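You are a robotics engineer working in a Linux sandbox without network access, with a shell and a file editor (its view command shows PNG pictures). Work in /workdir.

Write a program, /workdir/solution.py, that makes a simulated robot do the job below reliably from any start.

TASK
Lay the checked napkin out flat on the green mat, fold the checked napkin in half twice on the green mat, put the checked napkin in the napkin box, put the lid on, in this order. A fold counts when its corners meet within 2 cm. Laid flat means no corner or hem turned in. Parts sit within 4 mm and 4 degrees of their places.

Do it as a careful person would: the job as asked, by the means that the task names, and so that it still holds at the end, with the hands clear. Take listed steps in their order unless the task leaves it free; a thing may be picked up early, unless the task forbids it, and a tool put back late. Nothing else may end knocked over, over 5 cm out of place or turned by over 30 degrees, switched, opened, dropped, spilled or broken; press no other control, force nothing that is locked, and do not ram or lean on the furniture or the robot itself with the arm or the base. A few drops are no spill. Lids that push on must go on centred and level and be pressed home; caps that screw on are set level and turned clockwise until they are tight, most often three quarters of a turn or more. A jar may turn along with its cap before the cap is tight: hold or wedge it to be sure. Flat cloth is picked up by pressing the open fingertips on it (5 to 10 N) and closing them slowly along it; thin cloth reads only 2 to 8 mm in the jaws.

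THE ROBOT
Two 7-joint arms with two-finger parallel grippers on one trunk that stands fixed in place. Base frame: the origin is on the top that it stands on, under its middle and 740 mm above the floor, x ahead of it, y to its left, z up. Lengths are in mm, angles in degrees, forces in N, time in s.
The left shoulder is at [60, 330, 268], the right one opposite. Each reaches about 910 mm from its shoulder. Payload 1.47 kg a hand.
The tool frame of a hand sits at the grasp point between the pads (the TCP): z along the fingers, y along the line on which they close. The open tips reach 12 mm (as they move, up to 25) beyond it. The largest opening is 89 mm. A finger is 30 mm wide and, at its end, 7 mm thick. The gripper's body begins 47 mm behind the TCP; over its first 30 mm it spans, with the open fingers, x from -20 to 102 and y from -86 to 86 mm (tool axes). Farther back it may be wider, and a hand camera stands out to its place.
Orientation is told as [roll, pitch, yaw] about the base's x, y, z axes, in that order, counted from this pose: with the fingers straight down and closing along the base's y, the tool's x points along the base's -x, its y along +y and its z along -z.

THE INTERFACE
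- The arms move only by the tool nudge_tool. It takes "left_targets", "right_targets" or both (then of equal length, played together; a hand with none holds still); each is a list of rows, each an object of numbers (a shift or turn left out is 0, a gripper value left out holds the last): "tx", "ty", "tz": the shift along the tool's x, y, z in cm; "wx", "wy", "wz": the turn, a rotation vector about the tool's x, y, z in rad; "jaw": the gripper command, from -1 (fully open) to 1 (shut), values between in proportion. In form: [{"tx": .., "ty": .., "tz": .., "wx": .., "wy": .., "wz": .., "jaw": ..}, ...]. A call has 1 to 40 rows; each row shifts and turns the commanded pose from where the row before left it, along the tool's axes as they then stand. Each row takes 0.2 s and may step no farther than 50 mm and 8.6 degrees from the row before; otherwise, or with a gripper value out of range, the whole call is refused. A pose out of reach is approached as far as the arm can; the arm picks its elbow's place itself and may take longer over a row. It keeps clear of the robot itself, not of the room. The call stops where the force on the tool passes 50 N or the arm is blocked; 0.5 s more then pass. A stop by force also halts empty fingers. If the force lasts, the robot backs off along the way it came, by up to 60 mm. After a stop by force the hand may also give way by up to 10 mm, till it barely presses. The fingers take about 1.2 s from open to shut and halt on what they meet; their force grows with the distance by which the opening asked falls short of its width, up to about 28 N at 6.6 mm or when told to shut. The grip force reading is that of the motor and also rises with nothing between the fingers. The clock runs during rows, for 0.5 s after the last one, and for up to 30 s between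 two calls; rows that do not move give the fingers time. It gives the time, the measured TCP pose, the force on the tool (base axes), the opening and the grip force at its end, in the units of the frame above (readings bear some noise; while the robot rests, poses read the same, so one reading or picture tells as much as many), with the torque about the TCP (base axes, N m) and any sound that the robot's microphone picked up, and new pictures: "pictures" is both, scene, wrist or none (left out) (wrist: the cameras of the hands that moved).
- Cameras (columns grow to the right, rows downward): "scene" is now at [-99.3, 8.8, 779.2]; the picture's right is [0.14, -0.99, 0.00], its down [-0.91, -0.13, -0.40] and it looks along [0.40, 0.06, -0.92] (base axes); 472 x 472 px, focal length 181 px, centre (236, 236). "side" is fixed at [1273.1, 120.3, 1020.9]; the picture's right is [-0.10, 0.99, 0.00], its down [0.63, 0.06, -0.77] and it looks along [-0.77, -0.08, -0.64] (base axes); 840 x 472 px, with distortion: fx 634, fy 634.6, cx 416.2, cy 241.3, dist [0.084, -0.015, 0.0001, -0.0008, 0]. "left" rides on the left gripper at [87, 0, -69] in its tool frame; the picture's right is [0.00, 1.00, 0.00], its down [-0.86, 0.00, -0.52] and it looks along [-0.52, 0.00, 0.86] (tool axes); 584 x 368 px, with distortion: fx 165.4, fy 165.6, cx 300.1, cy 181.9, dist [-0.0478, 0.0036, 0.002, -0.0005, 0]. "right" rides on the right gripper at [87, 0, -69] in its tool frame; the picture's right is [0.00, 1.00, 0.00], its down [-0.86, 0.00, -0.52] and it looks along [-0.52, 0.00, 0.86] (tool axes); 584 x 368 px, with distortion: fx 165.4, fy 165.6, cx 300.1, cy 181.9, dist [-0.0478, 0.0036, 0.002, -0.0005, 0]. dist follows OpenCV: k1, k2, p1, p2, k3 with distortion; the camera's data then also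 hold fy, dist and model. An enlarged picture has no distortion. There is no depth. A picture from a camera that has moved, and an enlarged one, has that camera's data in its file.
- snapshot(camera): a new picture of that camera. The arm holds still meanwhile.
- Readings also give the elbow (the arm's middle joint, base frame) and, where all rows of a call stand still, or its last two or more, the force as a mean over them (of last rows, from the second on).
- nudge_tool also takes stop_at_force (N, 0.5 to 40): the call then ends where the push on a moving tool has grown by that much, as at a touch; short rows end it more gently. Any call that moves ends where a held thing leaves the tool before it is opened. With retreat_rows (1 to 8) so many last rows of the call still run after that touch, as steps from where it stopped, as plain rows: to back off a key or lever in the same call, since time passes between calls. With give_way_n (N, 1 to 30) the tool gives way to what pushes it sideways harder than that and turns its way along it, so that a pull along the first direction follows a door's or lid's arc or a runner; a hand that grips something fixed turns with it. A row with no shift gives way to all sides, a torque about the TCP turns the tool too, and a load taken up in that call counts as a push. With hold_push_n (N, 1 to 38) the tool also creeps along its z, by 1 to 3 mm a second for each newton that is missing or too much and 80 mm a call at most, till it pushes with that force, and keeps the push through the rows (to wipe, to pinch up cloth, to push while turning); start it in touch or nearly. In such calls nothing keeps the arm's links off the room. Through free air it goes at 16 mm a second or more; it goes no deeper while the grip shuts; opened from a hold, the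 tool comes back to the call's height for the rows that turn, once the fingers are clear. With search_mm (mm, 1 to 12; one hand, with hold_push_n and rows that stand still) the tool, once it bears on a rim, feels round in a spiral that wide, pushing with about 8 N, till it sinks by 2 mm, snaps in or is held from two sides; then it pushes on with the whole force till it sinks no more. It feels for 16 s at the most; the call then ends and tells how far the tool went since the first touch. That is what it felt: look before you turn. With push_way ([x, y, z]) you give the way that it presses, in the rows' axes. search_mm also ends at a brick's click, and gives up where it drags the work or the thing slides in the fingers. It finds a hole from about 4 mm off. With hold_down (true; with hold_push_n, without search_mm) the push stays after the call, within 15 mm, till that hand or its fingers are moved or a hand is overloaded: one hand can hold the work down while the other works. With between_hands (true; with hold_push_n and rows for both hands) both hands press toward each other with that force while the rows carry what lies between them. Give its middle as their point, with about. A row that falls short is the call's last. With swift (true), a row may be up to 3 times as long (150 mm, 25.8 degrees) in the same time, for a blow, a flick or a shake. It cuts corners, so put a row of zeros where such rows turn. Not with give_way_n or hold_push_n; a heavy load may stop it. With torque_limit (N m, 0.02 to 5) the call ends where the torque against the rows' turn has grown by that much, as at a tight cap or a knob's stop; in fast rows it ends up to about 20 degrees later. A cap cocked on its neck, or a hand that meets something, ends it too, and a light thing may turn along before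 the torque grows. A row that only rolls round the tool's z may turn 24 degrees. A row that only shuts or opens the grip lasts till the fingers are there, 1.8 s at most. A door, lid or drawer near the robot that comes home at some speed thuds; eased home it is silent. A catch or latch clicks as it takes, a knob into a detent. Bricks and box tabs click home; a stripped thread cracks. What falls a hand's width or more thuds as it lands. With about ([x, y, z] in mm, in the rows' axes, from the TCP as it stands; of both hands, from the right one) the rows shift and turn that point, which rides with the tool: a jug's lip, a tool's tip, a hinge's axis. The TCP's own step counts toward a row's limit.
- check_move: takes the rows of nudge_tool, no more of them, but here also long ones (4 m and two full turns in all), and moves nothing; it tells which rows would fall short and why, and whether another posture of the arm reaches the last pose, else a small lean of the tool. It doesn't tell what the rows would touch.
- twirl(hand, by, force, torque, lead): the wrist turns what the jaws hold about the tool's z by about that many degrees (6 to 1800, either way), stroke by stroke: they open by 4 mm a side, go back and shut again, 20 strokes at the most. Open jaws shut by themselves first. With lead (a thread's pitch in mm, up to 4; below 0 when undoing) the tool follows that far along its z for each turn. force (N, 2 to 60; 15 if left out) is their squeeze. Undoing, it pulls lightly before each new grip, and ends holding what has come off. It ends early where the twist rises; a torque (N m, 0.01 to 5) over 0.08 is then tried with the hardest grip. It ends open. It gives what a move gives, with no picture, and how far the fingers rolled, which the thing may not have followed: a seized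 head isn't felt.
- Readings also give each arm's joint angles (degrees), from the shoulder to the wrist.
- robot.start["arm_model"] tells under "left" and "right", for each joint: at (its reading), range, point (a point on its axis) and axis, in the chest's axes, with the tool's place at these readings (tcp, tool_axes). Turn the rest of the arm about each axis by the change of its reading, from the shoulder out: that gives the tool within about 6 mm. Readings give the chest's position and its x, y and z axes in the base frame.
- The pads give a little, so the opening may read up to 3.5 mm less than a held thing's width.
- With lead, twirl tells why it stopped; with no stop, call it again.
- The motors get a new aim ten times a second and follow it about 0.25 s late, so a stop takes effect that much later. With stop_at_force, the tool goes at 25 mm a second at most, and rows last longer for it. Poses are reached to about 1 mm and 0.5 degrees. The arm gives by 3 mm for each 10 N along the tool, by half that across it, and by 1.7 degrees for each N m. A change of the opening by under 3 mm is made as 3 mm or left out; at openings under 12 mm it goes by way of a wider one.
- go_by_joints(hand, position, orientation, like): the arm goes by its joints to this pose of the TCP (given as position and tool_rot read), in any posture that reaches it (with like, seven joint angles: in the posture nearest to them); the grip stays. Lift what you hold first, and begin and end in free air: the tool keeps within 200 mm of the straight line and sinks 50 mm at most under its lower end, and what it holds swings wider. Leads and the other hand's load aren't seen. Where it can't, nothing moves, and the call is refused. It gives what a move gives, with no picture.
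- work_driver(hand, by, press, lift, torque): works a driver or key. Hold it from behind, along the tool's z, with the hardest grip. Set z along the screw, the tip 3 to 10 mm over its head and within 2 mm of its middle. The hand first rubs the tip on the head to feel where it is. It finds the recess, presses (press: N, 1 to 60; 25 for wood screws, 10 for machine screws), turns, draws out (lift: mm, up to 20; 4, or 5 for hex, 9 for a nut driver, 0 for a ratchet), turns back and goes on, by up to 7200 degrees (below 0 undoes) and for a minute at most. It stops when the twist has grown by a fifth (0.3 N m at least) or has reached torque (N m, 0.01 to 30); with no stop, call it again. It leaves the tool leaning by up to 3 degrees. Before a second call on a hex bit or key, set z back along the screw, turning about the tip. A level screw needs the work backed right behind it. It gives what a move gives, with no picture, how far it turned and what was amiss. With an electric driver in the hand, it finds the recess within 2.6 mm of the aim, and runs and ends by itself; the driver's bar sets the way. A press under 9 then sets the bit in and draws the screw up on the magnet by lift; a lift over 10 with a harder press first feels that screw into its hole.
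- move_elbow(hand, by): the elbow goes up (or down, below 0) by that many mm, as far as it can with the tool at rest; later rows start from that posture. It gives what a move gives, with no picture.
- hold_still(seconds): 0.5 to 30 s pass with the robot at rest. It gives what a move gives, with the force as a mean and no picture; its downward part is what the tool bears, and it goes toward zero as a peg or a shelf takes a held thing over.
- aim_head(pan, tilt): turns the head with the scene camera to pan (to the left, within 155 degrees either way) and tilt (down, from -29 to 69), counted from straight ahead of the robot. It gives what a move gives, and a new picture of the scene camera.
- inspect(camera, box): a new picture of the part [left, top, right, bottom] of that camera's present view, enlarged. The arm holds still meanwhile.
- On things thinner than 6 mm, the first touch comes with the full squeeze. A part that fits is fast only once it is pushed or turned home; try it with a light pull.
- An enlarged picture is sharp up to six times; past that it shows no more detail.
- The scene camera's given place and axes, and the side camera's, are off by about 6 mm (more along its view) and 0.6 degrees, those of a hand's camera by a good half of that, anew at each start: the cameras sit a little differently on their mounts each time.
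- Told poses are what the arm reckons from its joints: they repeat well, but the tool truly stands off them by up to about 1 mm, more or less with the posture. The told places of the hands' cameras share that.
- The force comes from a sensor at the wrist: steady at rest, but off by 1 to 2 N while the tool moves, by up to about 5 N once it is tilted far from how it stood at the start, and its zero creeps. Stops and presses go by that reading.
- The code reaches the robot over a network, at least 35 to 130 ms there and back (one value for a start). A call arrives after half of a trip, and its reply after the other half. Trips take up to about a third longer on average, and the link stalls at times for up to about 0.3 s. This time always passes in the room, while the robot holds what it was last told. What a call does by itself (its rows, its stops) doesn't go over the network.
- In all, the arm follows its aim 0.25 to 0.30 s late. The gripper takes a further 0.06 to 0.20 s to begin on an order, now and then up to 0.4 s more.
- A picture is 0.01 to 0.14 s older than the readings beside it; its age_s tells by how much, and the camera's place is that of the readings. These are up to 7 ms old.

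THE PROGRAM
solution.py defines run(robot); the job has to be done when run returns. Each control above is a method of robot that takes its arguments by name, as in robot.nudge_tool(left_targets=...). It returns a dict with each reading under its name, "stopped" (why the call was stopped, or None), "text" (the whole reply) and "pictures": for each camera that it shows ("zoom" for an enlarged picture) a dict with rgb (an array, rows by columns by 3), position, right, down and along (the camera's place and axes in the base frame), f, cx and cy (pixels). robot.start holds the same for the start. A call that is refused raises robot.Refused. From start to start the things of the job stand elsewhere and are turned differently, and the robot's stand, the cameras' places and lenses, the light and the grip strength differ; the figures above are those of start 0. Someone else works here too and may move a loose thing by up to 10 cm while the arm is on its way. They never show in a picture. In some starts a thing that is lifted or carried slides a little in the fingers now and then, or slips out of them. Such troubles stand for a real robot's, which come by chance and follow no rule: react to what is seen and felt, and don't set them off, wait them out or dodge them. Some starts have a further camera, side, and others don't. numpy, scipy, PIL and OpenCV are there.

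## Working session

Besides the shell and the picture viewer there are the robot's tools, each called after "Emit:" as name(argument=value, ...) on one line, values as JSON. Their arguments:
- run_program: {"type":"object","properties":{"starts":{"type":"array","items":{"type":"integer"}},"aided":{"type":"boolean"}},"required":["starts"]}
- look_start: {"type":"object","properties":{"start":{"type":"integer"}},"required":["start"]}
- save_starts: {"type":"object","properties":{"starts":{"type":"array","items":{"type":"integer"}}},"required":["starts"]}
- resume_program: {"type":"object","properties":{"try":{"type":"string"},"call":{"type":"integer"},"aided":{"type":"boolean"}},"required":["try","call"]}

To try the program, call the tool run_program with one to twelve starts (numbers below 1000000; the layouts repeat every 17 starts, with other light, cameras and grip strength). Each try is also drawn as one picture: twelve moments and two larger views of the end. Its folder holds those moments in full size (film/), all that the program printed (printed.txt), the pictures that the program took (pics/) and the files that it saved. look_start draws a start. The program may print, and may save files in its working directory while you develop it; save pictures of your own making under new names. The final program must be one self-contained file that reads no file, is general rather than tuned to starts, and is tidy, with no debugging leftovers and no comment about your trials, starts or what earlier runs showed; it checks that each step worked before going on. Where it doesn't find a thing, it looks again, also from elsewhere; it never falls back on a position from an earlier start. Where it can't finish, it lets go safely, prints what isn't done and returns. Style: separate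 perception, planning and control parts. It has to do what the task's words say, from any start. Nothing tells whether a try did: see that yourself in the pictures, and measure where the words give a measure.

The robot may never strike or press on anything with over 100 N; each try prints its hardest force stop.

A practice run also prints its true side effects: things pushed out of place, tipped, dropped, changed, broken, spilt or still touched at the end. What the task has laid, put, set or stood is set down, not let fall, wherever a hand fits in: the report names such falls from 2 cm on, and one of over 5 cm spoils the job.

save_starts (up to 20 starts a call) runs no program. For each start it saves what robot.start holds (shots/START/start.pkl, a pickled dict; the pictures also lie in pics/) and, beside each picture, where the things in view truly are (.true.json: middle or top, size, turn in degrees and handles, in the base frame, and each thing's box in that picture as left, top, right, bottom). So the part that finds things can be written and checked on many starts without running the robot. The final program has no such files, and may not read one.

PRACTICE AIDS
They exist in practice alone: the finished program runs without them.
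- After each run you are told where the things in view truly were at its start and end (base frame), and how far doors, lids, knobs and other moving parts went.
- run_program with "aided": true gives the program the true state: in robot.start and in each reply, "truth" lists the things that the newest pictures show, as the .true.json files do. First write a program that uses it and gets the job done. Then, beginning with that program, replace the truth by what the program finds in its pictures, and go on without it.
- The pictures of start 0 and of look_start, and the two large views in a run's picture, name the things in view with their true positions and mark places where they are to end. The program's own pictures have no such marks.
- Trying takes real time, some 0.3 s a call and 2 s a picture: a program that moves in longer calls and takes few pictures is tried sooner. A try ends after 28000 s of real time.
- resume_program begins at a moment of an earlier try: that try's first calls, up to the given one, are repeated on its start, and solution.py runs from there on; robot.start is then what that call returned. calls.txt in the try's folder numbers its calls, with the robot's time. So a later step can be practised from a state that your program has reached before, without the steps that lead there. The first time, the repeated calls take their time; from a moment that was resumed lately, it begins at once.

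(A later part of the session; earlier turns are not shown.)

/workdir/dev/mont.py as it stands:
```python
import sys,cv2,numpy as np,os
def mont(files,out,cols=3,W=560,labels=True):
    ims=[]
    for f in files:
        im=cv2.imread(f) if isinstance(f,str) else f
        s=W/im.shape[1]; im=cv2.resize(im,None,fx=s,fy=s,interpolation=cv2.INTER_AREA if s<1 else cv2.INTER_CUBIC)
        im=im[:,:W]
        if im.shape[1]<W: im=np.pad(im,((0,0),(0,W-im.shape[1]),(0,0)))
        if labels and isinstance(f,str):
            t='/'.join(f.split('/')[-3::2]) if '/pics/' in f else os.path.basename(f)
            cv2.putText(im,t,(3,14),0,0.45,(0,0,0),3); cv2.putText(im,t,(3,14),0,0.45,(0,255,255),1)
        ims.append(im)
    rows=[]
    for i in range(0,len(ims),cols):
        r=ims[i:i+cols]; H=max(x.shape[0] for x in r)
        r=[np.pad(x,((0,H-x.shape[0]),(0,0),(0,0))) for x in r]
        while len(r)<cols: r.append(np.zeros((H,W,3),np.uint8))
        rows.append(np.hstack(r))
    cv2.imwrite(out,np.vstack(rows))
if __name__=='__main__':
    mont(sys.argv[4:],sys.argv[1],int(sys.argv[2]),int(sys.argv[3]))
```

```bash
cd /workdir; grep -E "NOTE (probe)" runs/023_start3/log.txt | awk '{printf "%s %s z=%s F=%s; ", $3,$4,$5,$6} END{print ""}'; sed -n '/probe two/,$p' runs/023_start3/log.txt | grep -vE "probe|inspe|snaps|TRUE (green|bow|napkin box)" | sed -e 's/ j\[[^]]*\]//g; s/^\[\([0-9]*\) [^]]*\] nudge/\1/; s/, /,/g' | cut -c1-260 | tail -n +5; python3 dev/mont.py v/m.png 8 236 runs/023_start3/peek*
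```

```text
mat 0 z=28.7 F=0.1; mat 0 z=27.7 F=0.1; mat 0 z=26.2 F=0.1; mat 0 z=25.3 F=0.2; mat 0 z=24.6 F=0.8; mat 0 z=24.6 F=6.1; mat 0 z=24.5 F=8.9; mat 0 z=24.5 F=11.9; mat 20 z=29.2 F=0.1; mat 20 z=27.9 F=-0.1; mat 20 z=26.7 F=0.2; mat 20 z=25.7 F=0.0; mat 20 z=25.6 F=2.4; mat 20 z=25.5 F=8.9; mat 20 z=25.5 F=11.7; mat 40 z=28.7 F=0.3; mat 40 z=27.7 F=0.2; mat 40 z=26.7 F=0.0; mat 40 z=25.4 F=0.3; mat 40 z=24.3 F=0.3; mat 40 z=24.3 F=3.3; mat 40 z=24.2 F=8.9; mat 40 z=24.1 F=12.0; two 0 z=28.7 F=0.1; two 0 z=27.5 F=0.0; two 0 z=26.5 F=0.2; two 0 z=26.1 F=2.0; two 0 z=26.0 F=5.2; two 0 z=26.2 F=8.1; two 0 z=26.2 F=11.3; 
177 3  l:[322.2  82.   26.2] [  0.    0.  139.8] F[-0.8,1.5,8.1] M[0.03,0.16,0.02] o0.0 g23
178 3  l:[322.3  81.8  26.2] [  0.    0.1 139.8] F[-1.3,1.7,11.3] M[0.01,0.12,0.02] o0.0 g23
179 1  l:[321.6  82.4  41.4] [  0.    0.  139.8] F[0.7,0.3,-0.3] M[-0.03,0.11,0.01] o0.0 g22
180 14  l:[298.  480.6 259.1] [   0.3   -0.2 -179.9] F[0.7,0.0,-0.4] M[0.0,0.09,0.01] o88.4 g0 r:[291.2   0.8 371. ] [  0.   11.8 179.7] F[0.2,-0.5,0.9] M[0.07,0.05,0.03] o88.7 g0
  TRUE napkin [[478,97,2],[169,112,3],[170,121,9],[475,103,1]] open 0.49 top 16.0 d [309,11,306,7,309,306]
183 14  l:[477.4  90.2 109.9] [ -4.4   0.1 -91.4] F[1.1,0.1,0.2] M[-0.01,0.15,0.02] o38.3 g0 r:[472.2 -31.4 109.4] [ 4.7  0.  88.5] F[0.5,0.0,0.8] M[-0.01,0.05,0.01] o38.3 g0
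184 3  l:[475.6  90.1  27.7] [ -4.5   0.1 -91.4] F[0.7,-0.4,0.6] M[0.05,0.11,0.01] o38.3 g0 r:[472.8 -31.2  28. ] [ 4.4 -0.1 88.6] F[0.2,0.0,0.6] M[0.0,0.02,0.0] o38.3 g0
185 2 {'hold_push_n': 8} l:[477.6  90.2  25.3] [ -3.9   0.  -91.3] F[1.2,0.8,6.4] M[0.09,-0.01,0.01] o39.1 g1 r:[473.6 -31.2  25.4] [ 4.  -0.1 88.5] F[0.7,-1.2,5.8] M[-0.05,-0.08,0.0] o38.9 g1
186 3 {'hold_push_n': 8} l:[477.9  90.2  25.1] [ -3.8   0.  -91.3] F[1.5,1.1,6.9] M[0.05,-0.01,0.01] o39.1 g0 r:[474.4 -31.1  25.3] [ 3.8  0.  88.4] F[1.1,-2.6,6.8] M[-0.06,-0.12,0.0] o38.9 g2
  NOTE base {'right': array([ 1.9, 0.3,-1.5, 0. , 0. , 0. ]),'left': array([ 2.3, 0.1,-1.8, 0. , 0. , 0. ])}
  TRUE napkin [[474,105,5],[176,112,5],[171,122,9],[476,105,1]] open 0.5 top 17.0 d [298,12,306,4,304,300]
189 3  l:[477.8  90.2  26.5] [ -4.5  -0.1 -91.2] F[4.1,1.1,7.4] M[0.07,-0.11,-0.01] o33.9 g2 r:[474.7 -30.9  26.2] [ 4.4  0.  88.5] F[3.6,-2.3,8.1] M[-0.12,-0.18,-0.07] o33.6 g2
190 3  l:[474.2  89.8  26.7] [ -5.   -0.2 -91.1] F[5.2,-0.1,7.2] M[0.1,-0.15,-0.05] o28.7 g2 r:[470.1 -30.9  26.6] [ 5.2 -0.1 88.7] F[4.3,-0.9,7.7] M[-0.05,-0.19,0.02] o28.4 g2
191 3  l:[471.8  89.8  26.9] [ -6.6  -0.1 -91.3] F[4.4,0.4,8.2] M[0.09,-0.04,-0.02] o22.0 g1 r:[468.  -30.3  26.8] [ 6.7 -0.1 88.3] F[3.8,-1.3,8.0] M[-0.12,-0.12,0.03] o21.5 g1
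  TRUE napkin [[480,102,9],[178,114,4],[173,122,8],[478,104,1]] open 0.49 top 16.0 d [302,10,306,8,308,300]
194 3  l:[469.7  90.2  27. ] [ -7.9   0.  -91.6] F[5.6,-0.2,8.0] M[0.08,-0.02,0.0] o17.7 g1 r:[465.3 -30.   27.1] [ 7.9 -0.1 88.6] F[4.0,0.7,6.4] M[-0.09,-0.09,0.05] o18.0 g2
195 3  l:[469.   90.5  27. ] [ -9.9   0.  -91.3] F[5.7,-0.1,8.4] M[0.0,-0.01,0.01] o13.3 g1 r:[464.4 -30.7  27. ] [ 9.9 -0.2 88.6] F[3.5,0.0,6.0] M[-0.06,-0.03,0.04] o12.5 g2
  TRUE napkin [[471,103,12],[178,114,4],[173,122,8],[471,104,1]] open 0.47 top 16.0 d [293,10,299,11,299,293]
198 5  l:[462.7  89.8  27.9] [-13.5  -0.3 -91.3] F[2.3,-0.5,11.5] M[0.03,0.29,-0.01] o4.1 g28 r:[459.  -28.8  27. ] [13.4 -0.2 88.8] F[-0.1,1.5,8.0] M[-0.06,0.09,0.0] o2.0 g28
199 1  l:[459.9  91.2  35.6] [-13.8  -0.1 -91.4] F[0.9,-0.9,-0.2] M[-0.05,0.12,0.02] o2.0 g28 r:[458.3 -30.2  35.7] [13.5 -0.2 88.7] F[0.6,1.3,0.1] M[-0.01,0.08,0.01] o2.0 g27
200 2  l:[429.8  91.   94.6] [ -0.5   0.1 -91.6] F[0.8,-1.1,0.3] M[0.02,0.14,0.01] o2.0 g27 r:[427.1 -30.8  94.4] [ 0.6  0.1 88.5] F[-0.1,0.7,0.6] M[0.03,0.0,0.0] o2.0 g28
  NOTE RESULT 38 3.5 8 [2.0,2.0]
  TRUE napkin [[429,96,89],[179,113,5],[173,122,8],[430,104,70]] open 0.42 top 90.0 d [264,11,265,21,270,259]
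203 6  l:[471.   88.4  32.8] [ -0.1   0.  -91.6] F[-1.3,-1.8,8.1] M[0.05,0.14,0.02] o2.0 g28 r:[466.1 -29.2  30. ] [ 0.2  0.  88.6] F[0.4,1.0,2.3] M[-0.03,0.02,0.0] o2.0 g28
204 4  l:[483.7  89.7  28.5] [ -0.5   0.  -91.6] F[0.8,-0.5,-0.3] M[0.08,0.12,0.01] o28.1 g0 r:[480.2 -30.5  29.2] [ 0.2  0.  88.6] F[0.0,0.3,0.4] M[-0.05,0.0,0.01] o28.1 g0
  TRUE napkin [[493,94,11],[185,107,5],[179,116,8],[484,98,3]] open 0.49 top 17.0 d [308,11,306,13,315,299]
207 4  l:[483.1  89.7  72.9] [ -0.5   0.  -91.6] F[0.6,0.1,0.0] M[-0.02,0.09,0.01] o28.1 g0 r:[480.1 -30.9  74.3] [ 0.2  0.  88.6] F[0.4,0.3,0.1] M[-0.03,0.07,0.01] o28.1 g0
208 13  l:[300.  480.2 261.8] [ -0.1  -0.1 179.9] F[1.0,-0.6,0.2] M[0.09,0.15,0.02] o88.7 g0 r:[290.7   1.3 369.8] [   0.1   11.9 -179.8] F[0.5,-0.2,0.7] M[0.03,0.09,0.02] o88.4 g0
  TRUE napkin [[493,95,11],[185,107,5],[179,116,8],[484,98,3]] open 0.49 top 17.0 d [308,11,306,12,315,299]
  NOTE no grasp
211 3  l:[301.1 478.8 259.9] [ -0.3  -0.1 180. ] F[0.4,-0.1,0.1] M[0.03,0.07,0.02] o88.7 g0 r:[290.5   0.3 369.9] [   0.1   11.9 -179.9] F[0.3,0.3,0.2] M[-0.04,0.04,0.0] o88.4 g0
214 14  l:[482.5  87.4 109.5] [ -3.1   0.2 -93.5] F[0.8,-0.6,-0.1] M[0.09,0.13,0.0] o38.3 g0 r:[475.  -34.7 109.7] [ 3.1 -0.1 86.4] F[0.3,0.6,0.6] M[-0.08,0.03,0.01] o37.7 g0
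215 3  l:[482.7  87.4  27.4] [ -3.4   0.1 -93.6] F[0.9,-0.4,0.3] M[0.06,0.13,0.01] o38.3 g0 r:[474.9 -33.2  28.4] [ 3.3  0.1 86.4] F[0.4,0.3,0.8] M[-0.04,0.04,0.01] o37.7 g0
216 2 {'hold_push_n': 14} l:[485.   87.1  25.1] [ -3.    0.1 -93.5] F[-1.0,3.1,13.5] M[0.03,0.19,0.02] o39.7 g3 r:[477.1 -33.3  24.6] [ 3.   0.1 86.4] F[-1.8,-3.4,14.4] M[-0.1,0.09,0.01] o38.9 g2
217 3 {'hold_push_n': 14} l:[485.3  87.   25. ] [ -3.1   0.1 -93.4] F[-1.5,3.3,14.5] M[0.08,0.24,0.04] o39.7 g3 r:[477.2 -33.3  24.6] [ 3.1  0.1 86.4] F[-1.8,-3.3,14.4] M[-0.13,0.09,0.0] o38.9 g3
  NOTE base {'right': array([ 2.2, 0.9,-3.9, 0. , 0. , 0. ]),'left': array([ 3. ,-0.6,-3.6, 0. , 0. , 0. ])}
  TRUE napkin [[495,94,13],[186,106,5],[179,116,8],[486,98,4]] open 0.49 top 17.0 d [309,13,308,13,317,300]
220 3  l:[485.1  87.   25.8] [ -2.5  -0.1 -93.3] F[2.8,0.8,12.9] M[0.12,-0.1,0.01] o32.8 g1 r:[476.8 -33.3  25.5] [ 2.7  0.  86.4] F[1.7,-2.7,12.0] M[-0.13,-0.24,-0.07] o33.6 g1
221 3  l:[483.7  86.9  26.3] [ -3.   -0.3 -93.2] F[7.3,0.2,11.6] M[0.17,-0.2,-0.06] o29.3 g3 r:[476.6 -33.   25.8] [ 3.1 -0.1 86.4] F[6.7,-1.5,11.8] M[-0.13,-0.28,0.02] o29.6 g3
222 3  l:[481.2  86.3  26.5] [ -3.8  -0.1 -93.2] F[7.9,0.4,12.6] M[0.1,-0.26,0.0] o23.2 g4 r:[472.1 -32.3  26.2] [ 4.1 -0.2 86.5] F[7.0,-1.2,13.5] M[-0.16,-0.31,0.07] o24.1 g4
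  TRUE napkin [[491,94,15],[190,104,5],[182,114,8],[490,97,3]] open 0.48 top 17.0 d [301,13,309,12,310,300]
225 3  l:[478.   86.7  26.5] [ -5.   -0.1 -93.6] F[8.0,-0.1,13.6] M[0.04,-0.23,-0.04] o18.3 g3 r:[470.7 -32.3  26.3] [ 4.9 -0.3 86.7] F[8.2,-0.6,14.3] M[-0.19,-0.35,0.1] o18.0 g4
226 3  l:[476.6  87.1  26.7] [ -6.8  -0.2 -93.4] F[8.8,-0.4,14.1] M[0.03,-0.21,-0.04] o13.6 g3 r:[468.  -32.3  26.5] [ 6.8 -0.1 86.2] F[8.2,-0.9,14.5] M[-0.1,-0.32,0.06] o13.3 g3
  TRUE napkin [[481,93,17],[189,105,5],[182,114,8],[480,97,3]] open 0.47 top 17.0 d [292,12,299,15,300,291]
229 5  l:[467.5  85.   25.6] [-13.7  -0.4 -93.9] F[1.0,-3.0,15.5] M[0.03,0.23,-0.01] o2.0 g28 r:[462.  -31.4  25.6] [13.4 -0.2 86.5] F[4.5,-0.8,14.0] M[-0.15,-0.03,0.04] o4.3 g4
230 1  l:[463.9  89.1  30.4] [-14.3   0.  -93.7] F[1.0,-0.8,-0.3] M[-0.01,0.17,0.02] o2.0 g28 r:[456.5 -32.4  31.8] [14.5  0.  86.7] F[-0.3,1.1,3.0] M[0.0,0.01,0.01] o2.0 g27
231 2  l:[438.1  89.7  94.7] [ -1.    0.  -93.5] F[0.6,-0.5,0.4] M[0.06,0.11,0.01] o2.0 g28 r:[430.8 -30.9  95.2] [ 0.8  0.1 86.8] F[0.5,0.4,0.8] M[-0.01,0.09,0.01] o2.0 g28
  NOTE RESULT 38 2.5 14 [2.0,2.0]
  TRUE napkin [[438,92,89],[187,105,5],[179,113,8],[438,97,75]] open 0.41 top 89.0 d [265,12,268,15,272,261]
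234 6  l:[477.1  86.8  28.2] [ -0.7   0.  -93.6] F[0.3,-0.6,1.1] M[-0.07,0.09,0.01] o2.0 g28 r:[469.9 -31.8  30.7] [ 0.4 -0.1 86.9] F[-1.0,1.5,5.6] M[0.05,0.01,0.01] o2.0 g28
235 4  l:[491.1  86.4  28.1] [ -0.8   0.3 -93.5] F[0.8,-0.3,0.1] M[0.05,0.12,0.02] o28.4 g0 r:[483. -34.  28.] [ 0.4  0.3 86.5] F[0.0,0.1,1.0] M[-0.02,0.02,0.01] o28.4 g0
  TRUE napkin [[497,92,13],[189,103,6],[182,112,8],[489,96,4]] open 0.48 top 18.0 d [308,12,307,13,316,300]
238 4  l:[491.3  86.4  72.4] [ -0.7   0.3 -93.5] F[0.7,0.0,-0.2] M[0.01,0.12,0.02] o28.4 g0 r:[484.2 -34.3  72.9] [ 0.3  0.2 86.5] F[0.2,0.0,0.5] M[0.0,0.03,0.01] o28.4 g0
239 14  l:[299.9 479.1 261.2] [   0.2   -0.3 -180. ] F[0.6,-0.4,0.2] M[0.07,0.09,0.01] o88.7 g0 r:[290.3   0.5 370.5] [  0.   11.8 180. ] F[-0.1,-0.3,0.2] M[0.04,0.0,0.01] o88.7 g0
  TRUE napkin [[497,92,14],[189,103,6],[182,112,8],[489,96,4]] open 0.48 top 18.0 d [308,12,307,13,316,300]
```

View /workdir/v/m.png

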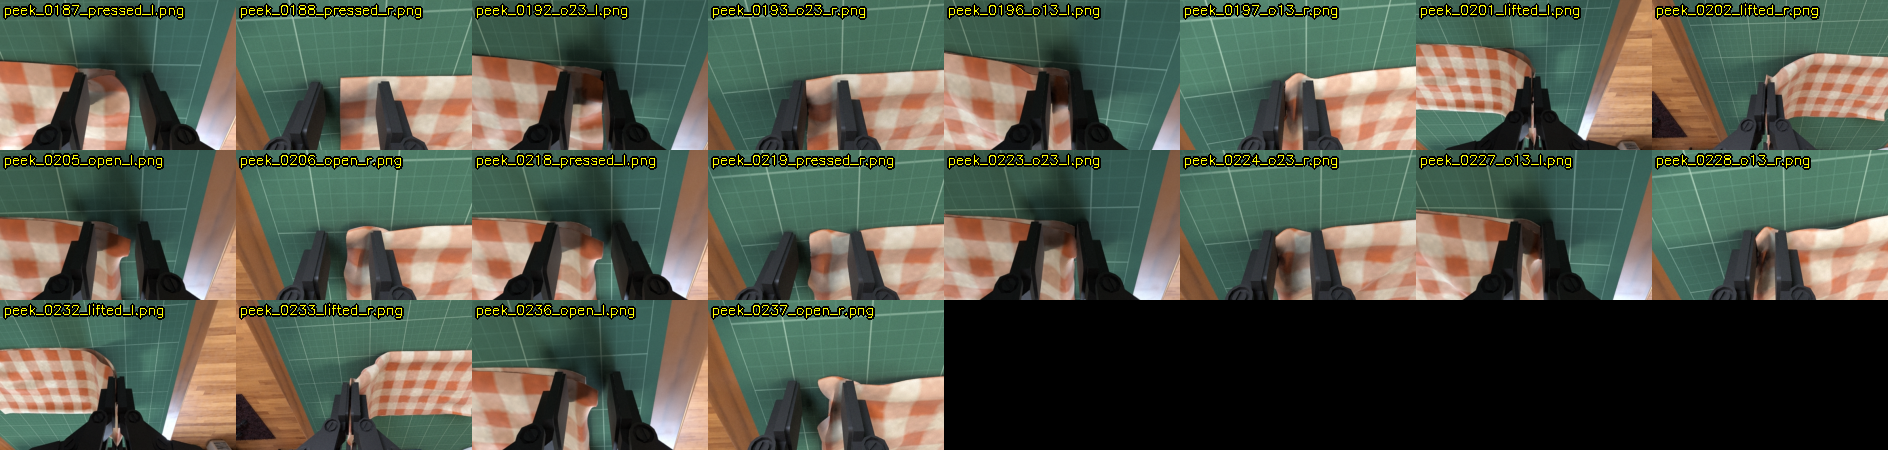

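```bash
cd /workdir; grep -E "NOTE|TRUE napkin \[|^    !" runs/024_start0/log.txt | sed -e 's/, /,/g' | cut -c1-170; python3 dev/mont.py v/m.png 4 470 runs/024_start0/top* runs/024_start0/peek*{hang,shaken,jerked}*
```

```text
  NOTE restored 308.1 308.3
  TRUE napkin [[159,-175,13],[461,-169,1],[451,135,6],[205,127,1]] open 0.91 top 19.0 d [302,304,246,306,426,391]
  NOTE lay -1.3 [1. 0.] [448.  -20.5]
  TRUE napkin [[386,-142,66],[394,-129,334],[385,154,340],[397,156,89]] open 0.1 top 361.0 d [268,283,251,299,403,376]
  TRUE napkin [[371,-141,66],[394,-129,333],[385,154,340],[396,153,88]] open 0.1 top 361.0 d [268,283,252,296,403,374]
  NOTE swift None
  TRUE napkin [[379,-143,65],[394,-129,333],[385,154,340],[413,150,89]] open 0.1 top 361.0 d [269,283,253,296,405,371]
  TRUE napkin [[388,-142,65],[394,-129,333],[385,154,340],[409,153,88]] open 0.1 top 361.0 d [268,283,253,297,404,374]
  NOTE swift None
  TRUE napkin [[379,-142,65],[394,-129,334],[386,153,341],[406,152,88]] open 0.1 top 362.0 d [270,282,254,296,404,374]
  TRUE napkin [[379,-142,65],[394,-129,334],[385,154,341],[405,152,88]] open 0.1 top 362.0 d [270,283,254,296,405,374]
  TRUE napkin [[210,-150,14],[483,-147,1],[470,140,1],[223,152,1]] open 0.87 top 20.0 d [273,287,247,303,390,396]
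  NOTE lay -0.8 [1. 0.] [448.  -20.5]
  TRUE napkin [[391,-169,98],[398,-141,336],[381,145,348],[391,123,90]] open 0.1 top 362.0 d [240,287,259,292,401,361]
  TRUE napkin [[385,-171,98],[398,-141,337],[381,145,348],[387,122,90]] open 0.1 top 362.0 d [241,287,259,293,403,361]
  TRUE napkin [[435,-183,1],[215,-150,13],[198,152,9],[451,117,15]] open 0.87 top 18.0 d [223,303,255,301,410,356]
  NOTE iron 0 -5.7 left
  NOTE iron 1 16.6 right
  TRUE napkin [[435,-183,1],[216,-150,14],[199,151,9],[450,116,15]] open 0.87 top 18.0 d [222,302,253,300,409,354]
  TRUE napkin [[442,-197,1],[233,-152,15],[205,147,8],[452,97,15]] open 0.82 top 18.0 d [214,300,252,295,418,332]
  TRUE napkin [[460,-203,1],[238,-152,15],[206,146,8],[452,92,15]] open 0.81 top 18.0 d [228,300,252,295,432,325]
  TRUE napkin [[450,-189,1],[242,-152,14],[207,145,9],[453,96,15]] open 0.79 top 18.0 d [212,299,251,285,413,326]
  NOTE iron 2 13.5 left
  TRUE napkin [[450,-189,1],[242,-150,14],[207,145,9],[453,96,15]] open 0.79 top 18.0 d [212,297,251,285,413,324]
  TRUE napkin [[466,-181,1],[243,-149,14],[222,153,8],[475,120,14]] open 0.87 top 18.0 d [226,303,255,301,414,355]
  TRUE napkin [[472,-160,1],[247,-145,15],[238,150,9],[488,133,12]] open 0.82 top 18.0 d [226,295,251,294,388,368]
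  TRUE napkin [[484,-144,1],[255,-124,17],[256,162,9],[498,147,15]] open 0.79 top 19.0 d [230,286,243,292,382,364]
  NOTE iron 3 -2.7 left
```

View /workdir/v/m.png

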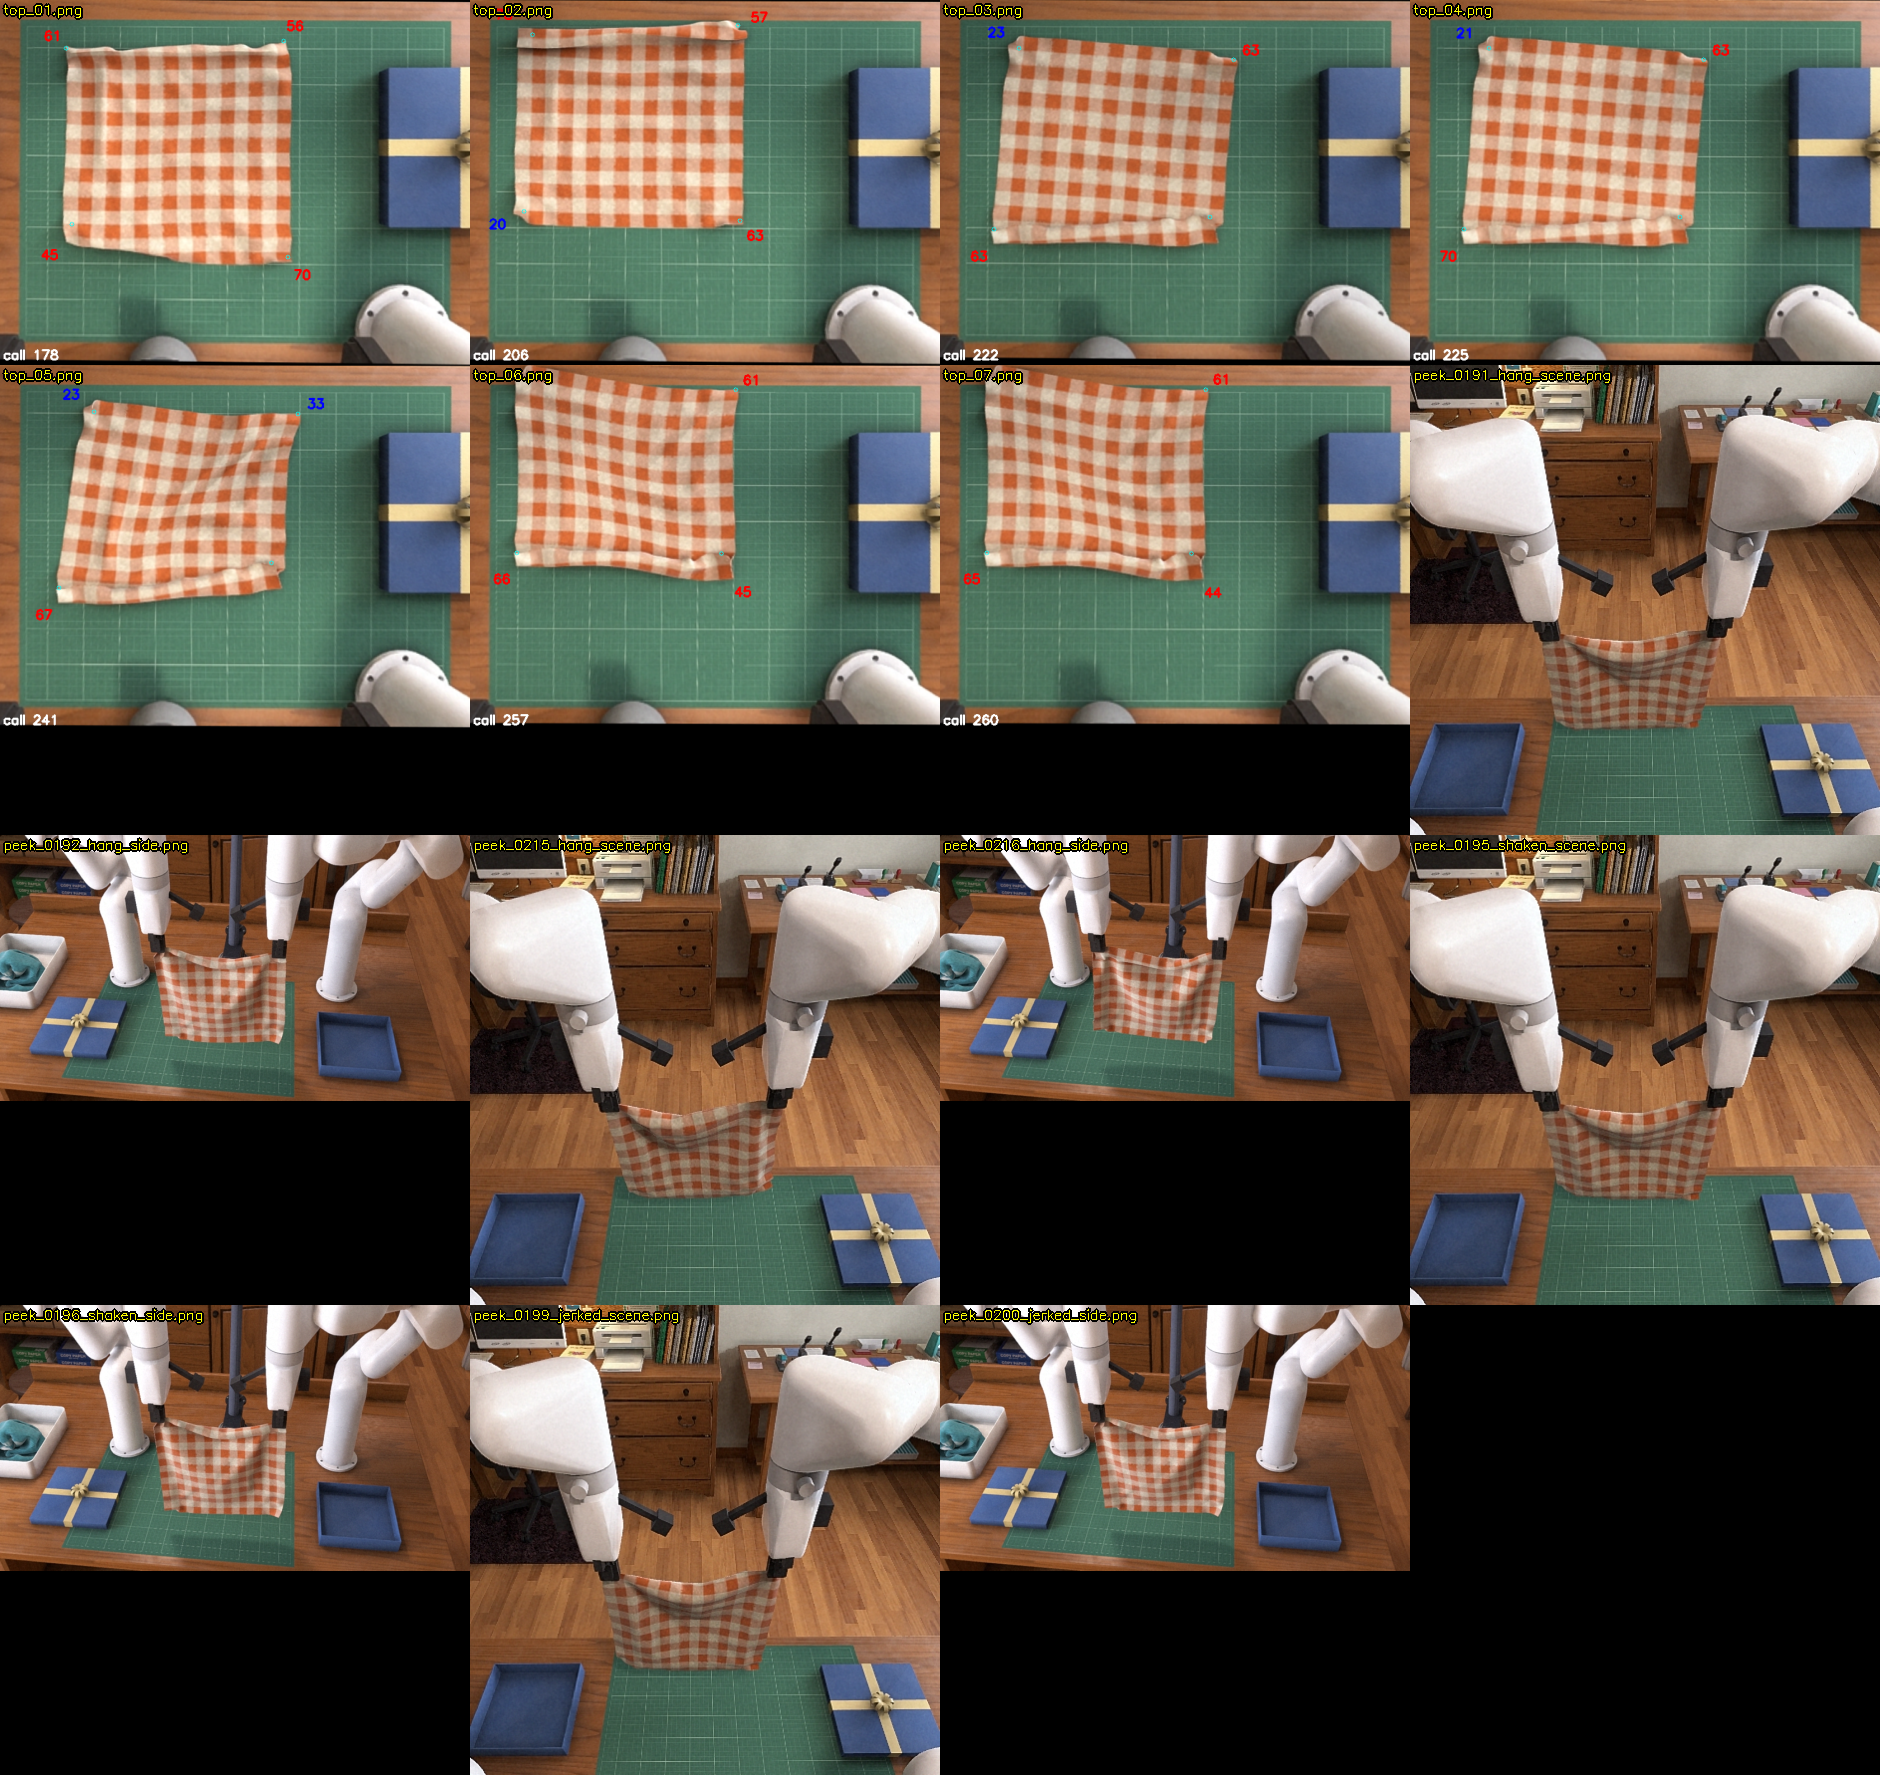

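```bash
cd /workdir; sed -n '/NOTE iron 1/,/NOTE iron 3/p' runs/024_start0/log.txt | grep -E "nudge" | sed -e 's/ j\[[^]]*\]//g; s/^\[\([0-9]*\) [^]]*\] nudge/\1/; s/, /,/g; s/ M\[[^]]*\]//g' | cut -c1-200; python3 dev/mont.py v/m.png 3 600 runs/024_start0/peek*iron*
```

```text
226 22  l:[261.3  48.4 109.1] [ 0.2  0.  35.6] F[0.1,0.0,0.1] o0.0 g22 r:[ 388.9 -117.8  109.5] [   0.1   -0.2 -142.2] F[0.0,0.2,0.1] o0.0 g22
227 3  l:[260.5  49.3  27.9] [ 0.2  0.  35.6] F[0.2,-0.1,0.2] o0.0 g22 r:[ 389.  -118.1   28. ] [   0.     0.  -142.2] F[0.3,0.1,0.4] o0.0 g21
228 2 {'hold_push_n': 8} l:[261.3  48.4  25.3] [ 0.   0.  35.6] F[-1.6,2.4,11.4] o0.0 g23
229 2 {'hold_push_n': 3} r:[ 389.3 -118.    26.5] [   0.     0.  -142.2] F[0.3,0.3,0.0] o0.0 g22
230 2 {'hold_push_n': 3} r:[ 389.8 -117.1   25.4] [   0.     0.1 -142.2] F[-1.0,-0.2,4.6] o0.0 g22
231 2  r:[ 389.4 -117.5   25.4] [   0.     0.1 -142.2] F[-0.3,0.5,2.8] o0.0 g21
233 5  r:[ 409.7 -144.6   25.4] [  -0.2    0.1 -142.2] F[-1.4,2.3,2.9] o0.0 g22
235 5  r:[ 430.5 -171.    25.4] [  -0.2    0.  -142.2] F[-1.6,2.3,2.9] o0.0 g22
237 5  r:[ 450.8 -197.2   25.6] [  -0.2    0.  -142.2] F[-1.9,2.0,3.7] o0.0 g22
238 2  l:[261.1  49.4  62.1] [ 0.   0.  35.6] F[-0.2,0.1,0.0] o0.0 g23 r:[ 451.7 -198.7   64.2] [   0.     0.1 -142.2] F[-0.2,0.0,-0.3] o0.0 g22
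239 20  l:[300.5 479.5 260.4] [   0.2    0.1 -179.9] F[-0.1,-0.1,0.1] o88.8 g0 r:[239.  -19.8 370. ] [  -0.1   11.8 -180. ] F[0.5,0.2,-0.4] o88.4 g0
242 19  l:[405.1  67.5 109. ] [ -0.1   0.  134.8] F[0.1,0.1,0.1] o0.0 g23 r:[257.7 -81.1 110. ] [ -0.2   0.1 -38.5] F[0.2,0.3,-0.1] o0.0 g22
243 3  l:[407.3  68.   27.2] [  0.   -0.1 134.9] F[0.2,-0.3,0.2] o0.0 g22 r:[257.5 -79.6  27.6] [ -0.1  -0.1 -38.4] F[0.1,0.0,0.2] o0.0 g23
244 2 {'hold_push_n': 8} r:[259.4 -78.   25.4] [  0.2   0.  -38.5] F[-1.4,-0.8,12.3] o0.0 g23
245 2 {'hold_push_n': 3} l:[407.   67.7  25.6] [ -0.1  -0.1 134.9] F[-0.2,-0.2,1.4] o0.0 g23
246 2 {'hold_push_n': 3} l:[407.1  67.7  25.6] [  0.    0.  134.9] F[-0.5,0.1,2.7] o0.0 g23
247 2  l:[407.1  67.7  25.6] [  0.    0.  134.9] F[-0.5,0.1,2.3] o0.0 g22
249 5  l:[430.4  91.3  25.3] [  0.1   0.  134.8] F[-1.1,-0.9,3.6] o0.0 g23
251 5  l:[454.7 114.8  25.5] [  0.1   0.  134.8] F[-1.6,-1.7,3.4] o0.0 g22
253 5  l:[478.4 138.4  25.6] [  0.2  -0.1 134.8] F[-2.5,-3.1,3.5] o0.0 g23
254 2  l:[478.8 140.2  64.3] [ -0.1   0.  134.9] F[0.0,0.0,0.2] o0.0 g23 r:[257.3 -80.4  62. ] [  0.1  -0.1 -38.4] F[0.1,0.8,0.1] o0.0 g23
255 19  l:[300.5 479.7 260.5] [   0.1    0.1 -179.9] F[0.1,-0.2,0.0] o88.8 g0 r:[239.3 -20.3 370. ] [ -0.2  12.1 180. ] F[0.5,0.4,-0.3] o88.4 g0
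```

View /workdir/v/m.png

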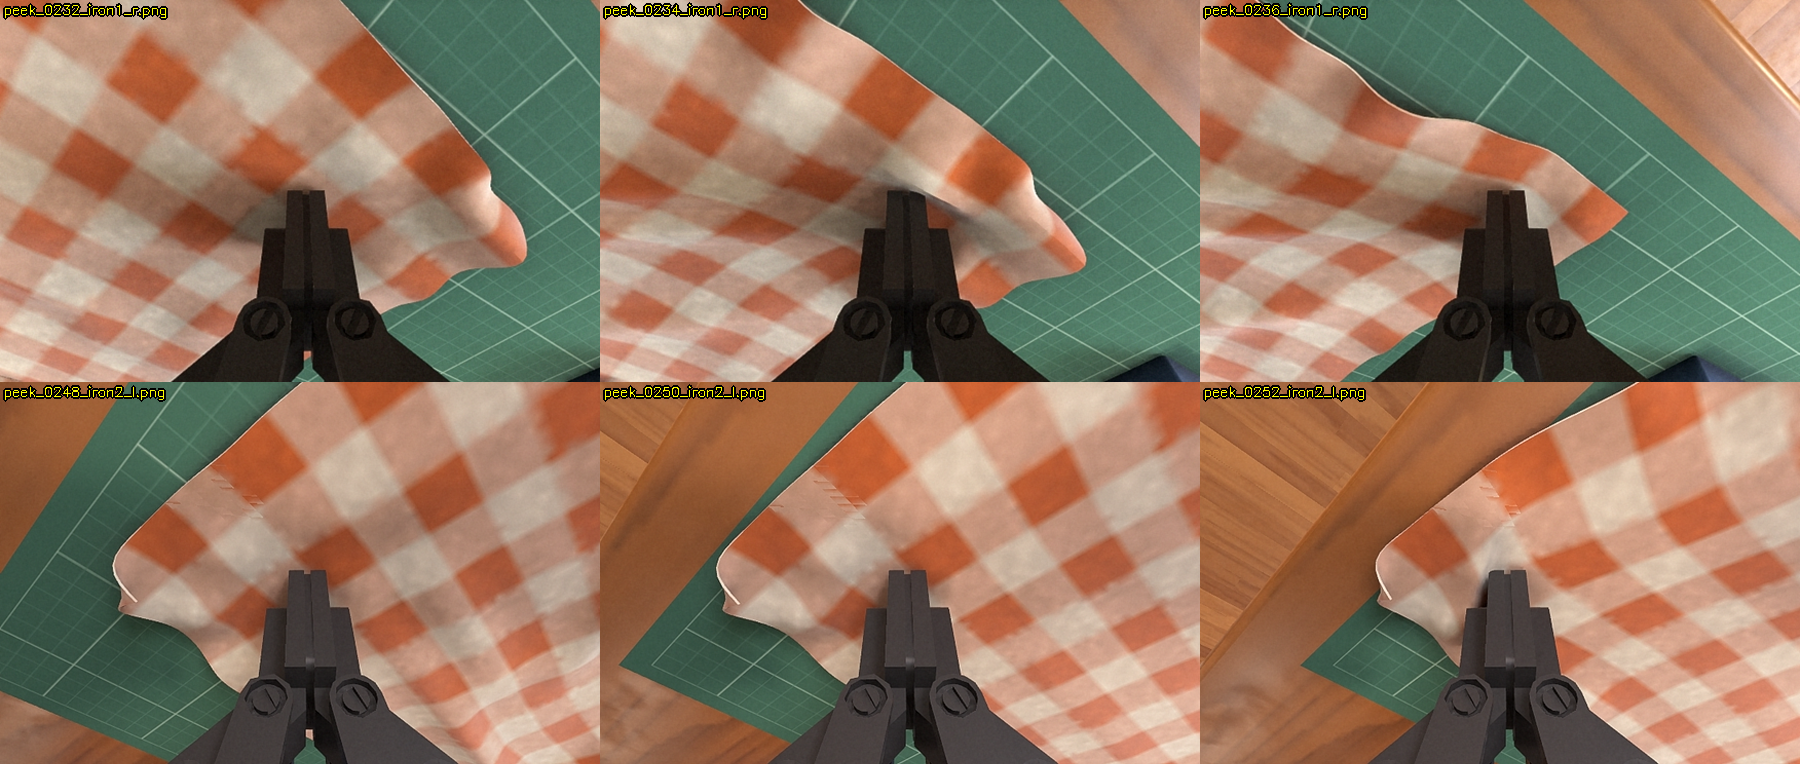

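```bash
cd /workdir; python3 dev/mont.py v/m.png 4 470 runs/022_start0/peek*laid* runs/022_start15/peek*laid* runs/022_start9/peek*laid* runs/022_start14/peek*laid*  runs/022_start3/peek*laid*  runs/022_start7/peek*laid*
```

```text
(no output)
```

View /workdir/v/m.png

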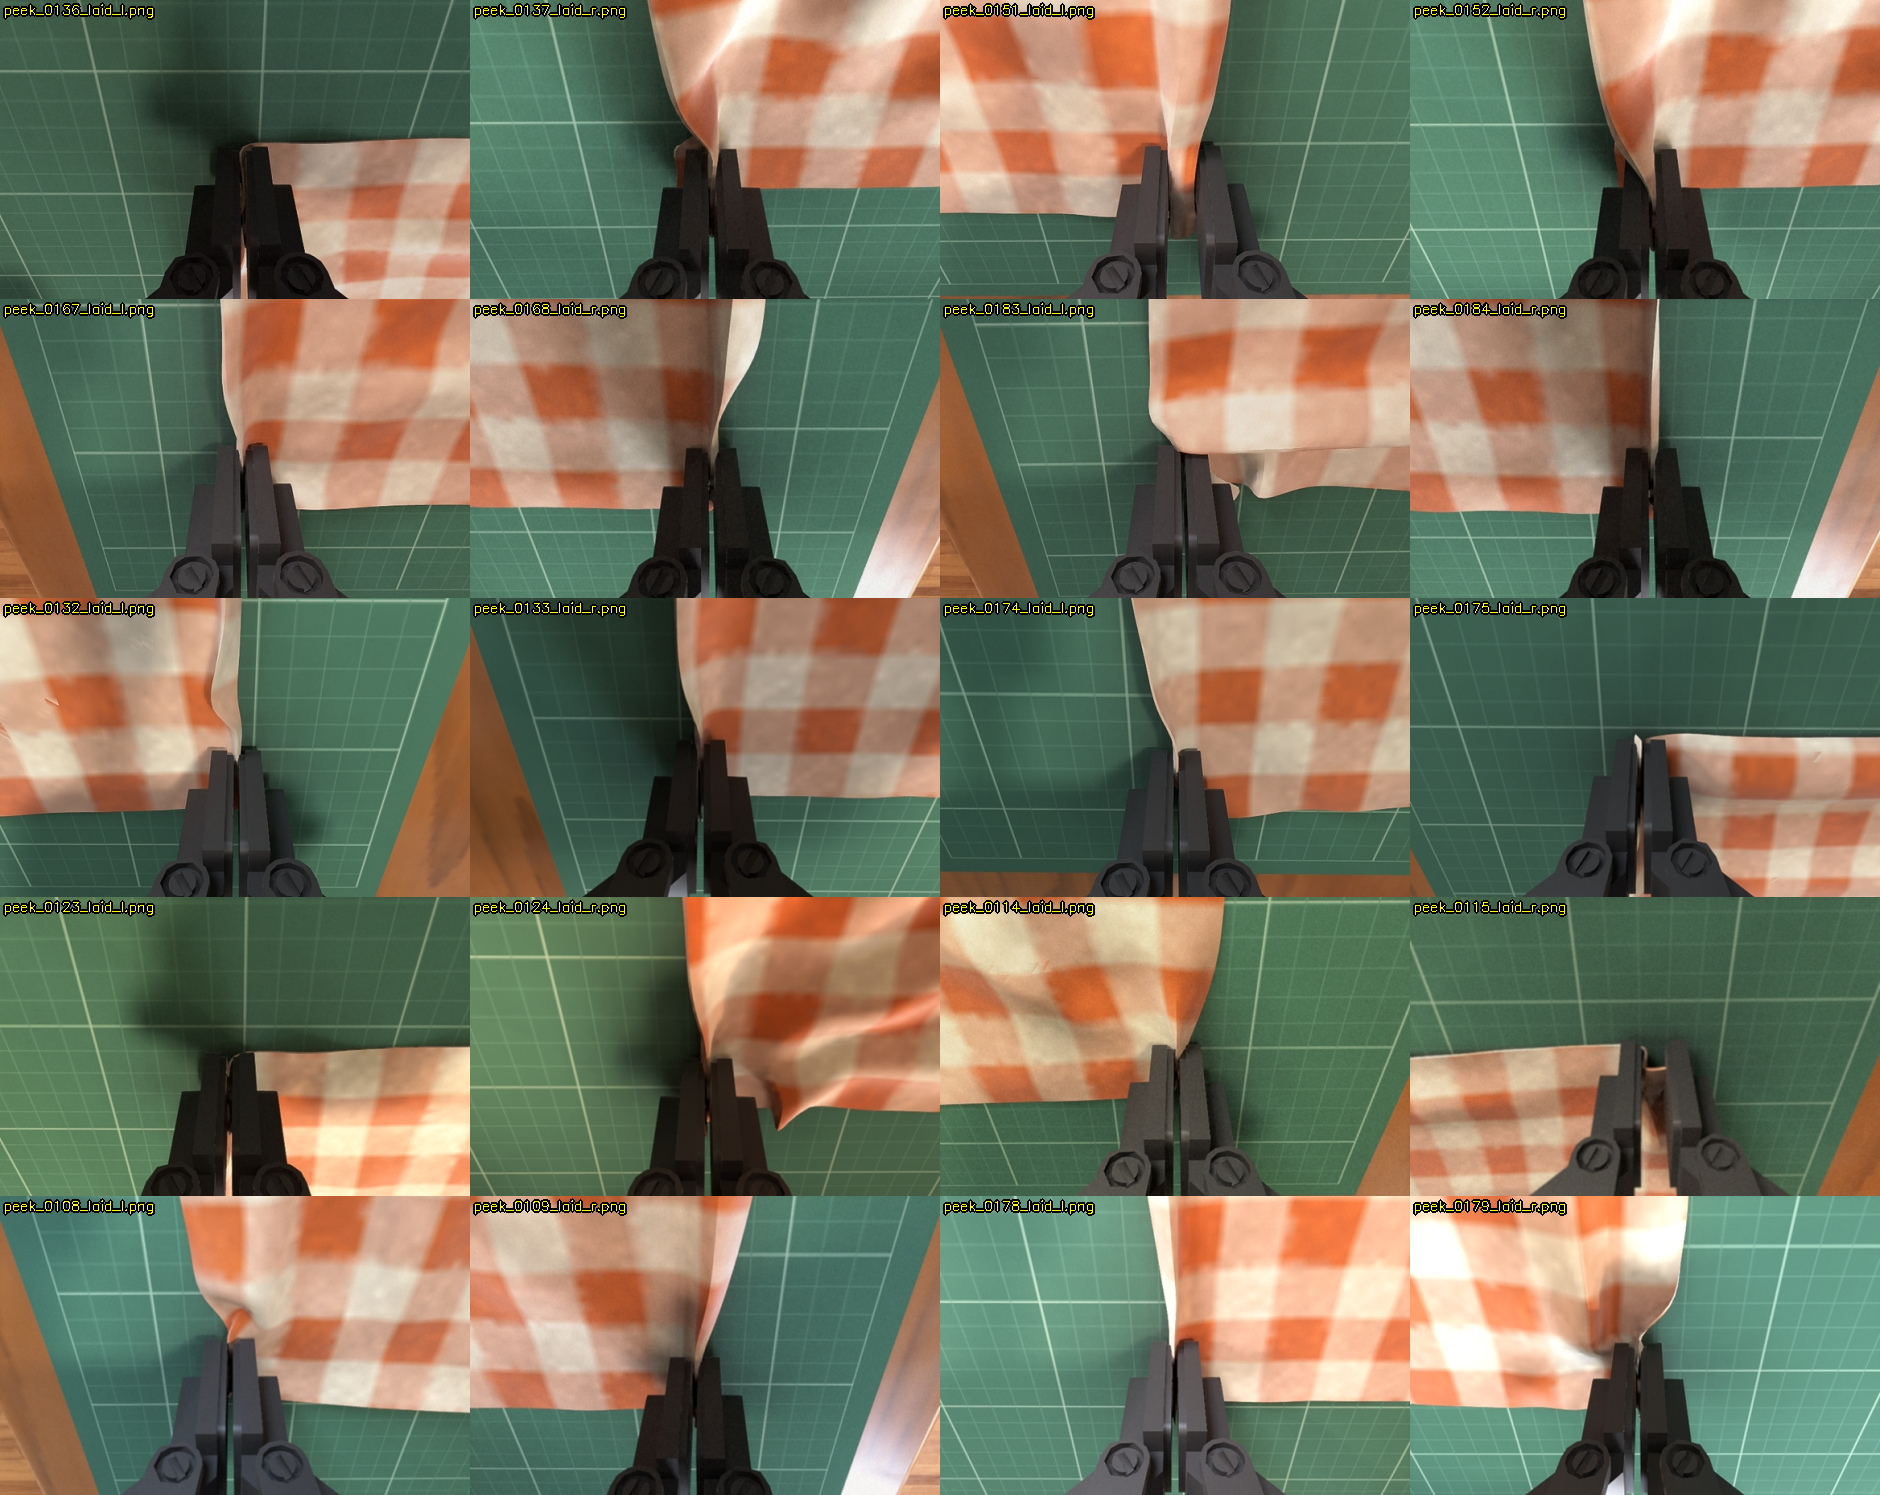

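```bash
cd /workdir; grep -n -B3 -A8 check_move dev/ctl0.py | head -50; grep -h -A3 "check" runs/01[0-9]_*/log.txt | head -20 | cut -c1-300
```

```text
162-            q=w[k]; R=RofP(p); t=R.T@(q-p)[:3]/10; r=Rot.from_matrix(R.T@RofP(q)).as_rotvec()
163-            rows.append({k:float(v) for k,v in zip(('tx','ty','tz','wx','wy','wz'),[*t,*r])}); p=q
164-        args[h+'_targets']=rows
165:    return b.r.check_move(**args)
166-def leanto(n,a):
167-    # gripper body leans toward n by a degrees (fingers point toward -n)
168-    return np.array([-n[1],n[0]])*a
169-def tipP(xy,h,yaw,n,a):
170-    L=24.3; r=np.radians(a)
171-    return P(np.asarray(xy)+n*L*np.sin(r),h+L*np.cos(r),yaw,leanto(n,a))
172-def fold(b,A,B,A2,B2,pl,pr,inn=9,o=30,side=17,short=10,apex=0.85,lean=0,press=True,hz=4,tag=''):
173-    e=unit(A-B); n=np.array([e[1],-e[0]]); n*=np.sign(n@(A2-A))
```

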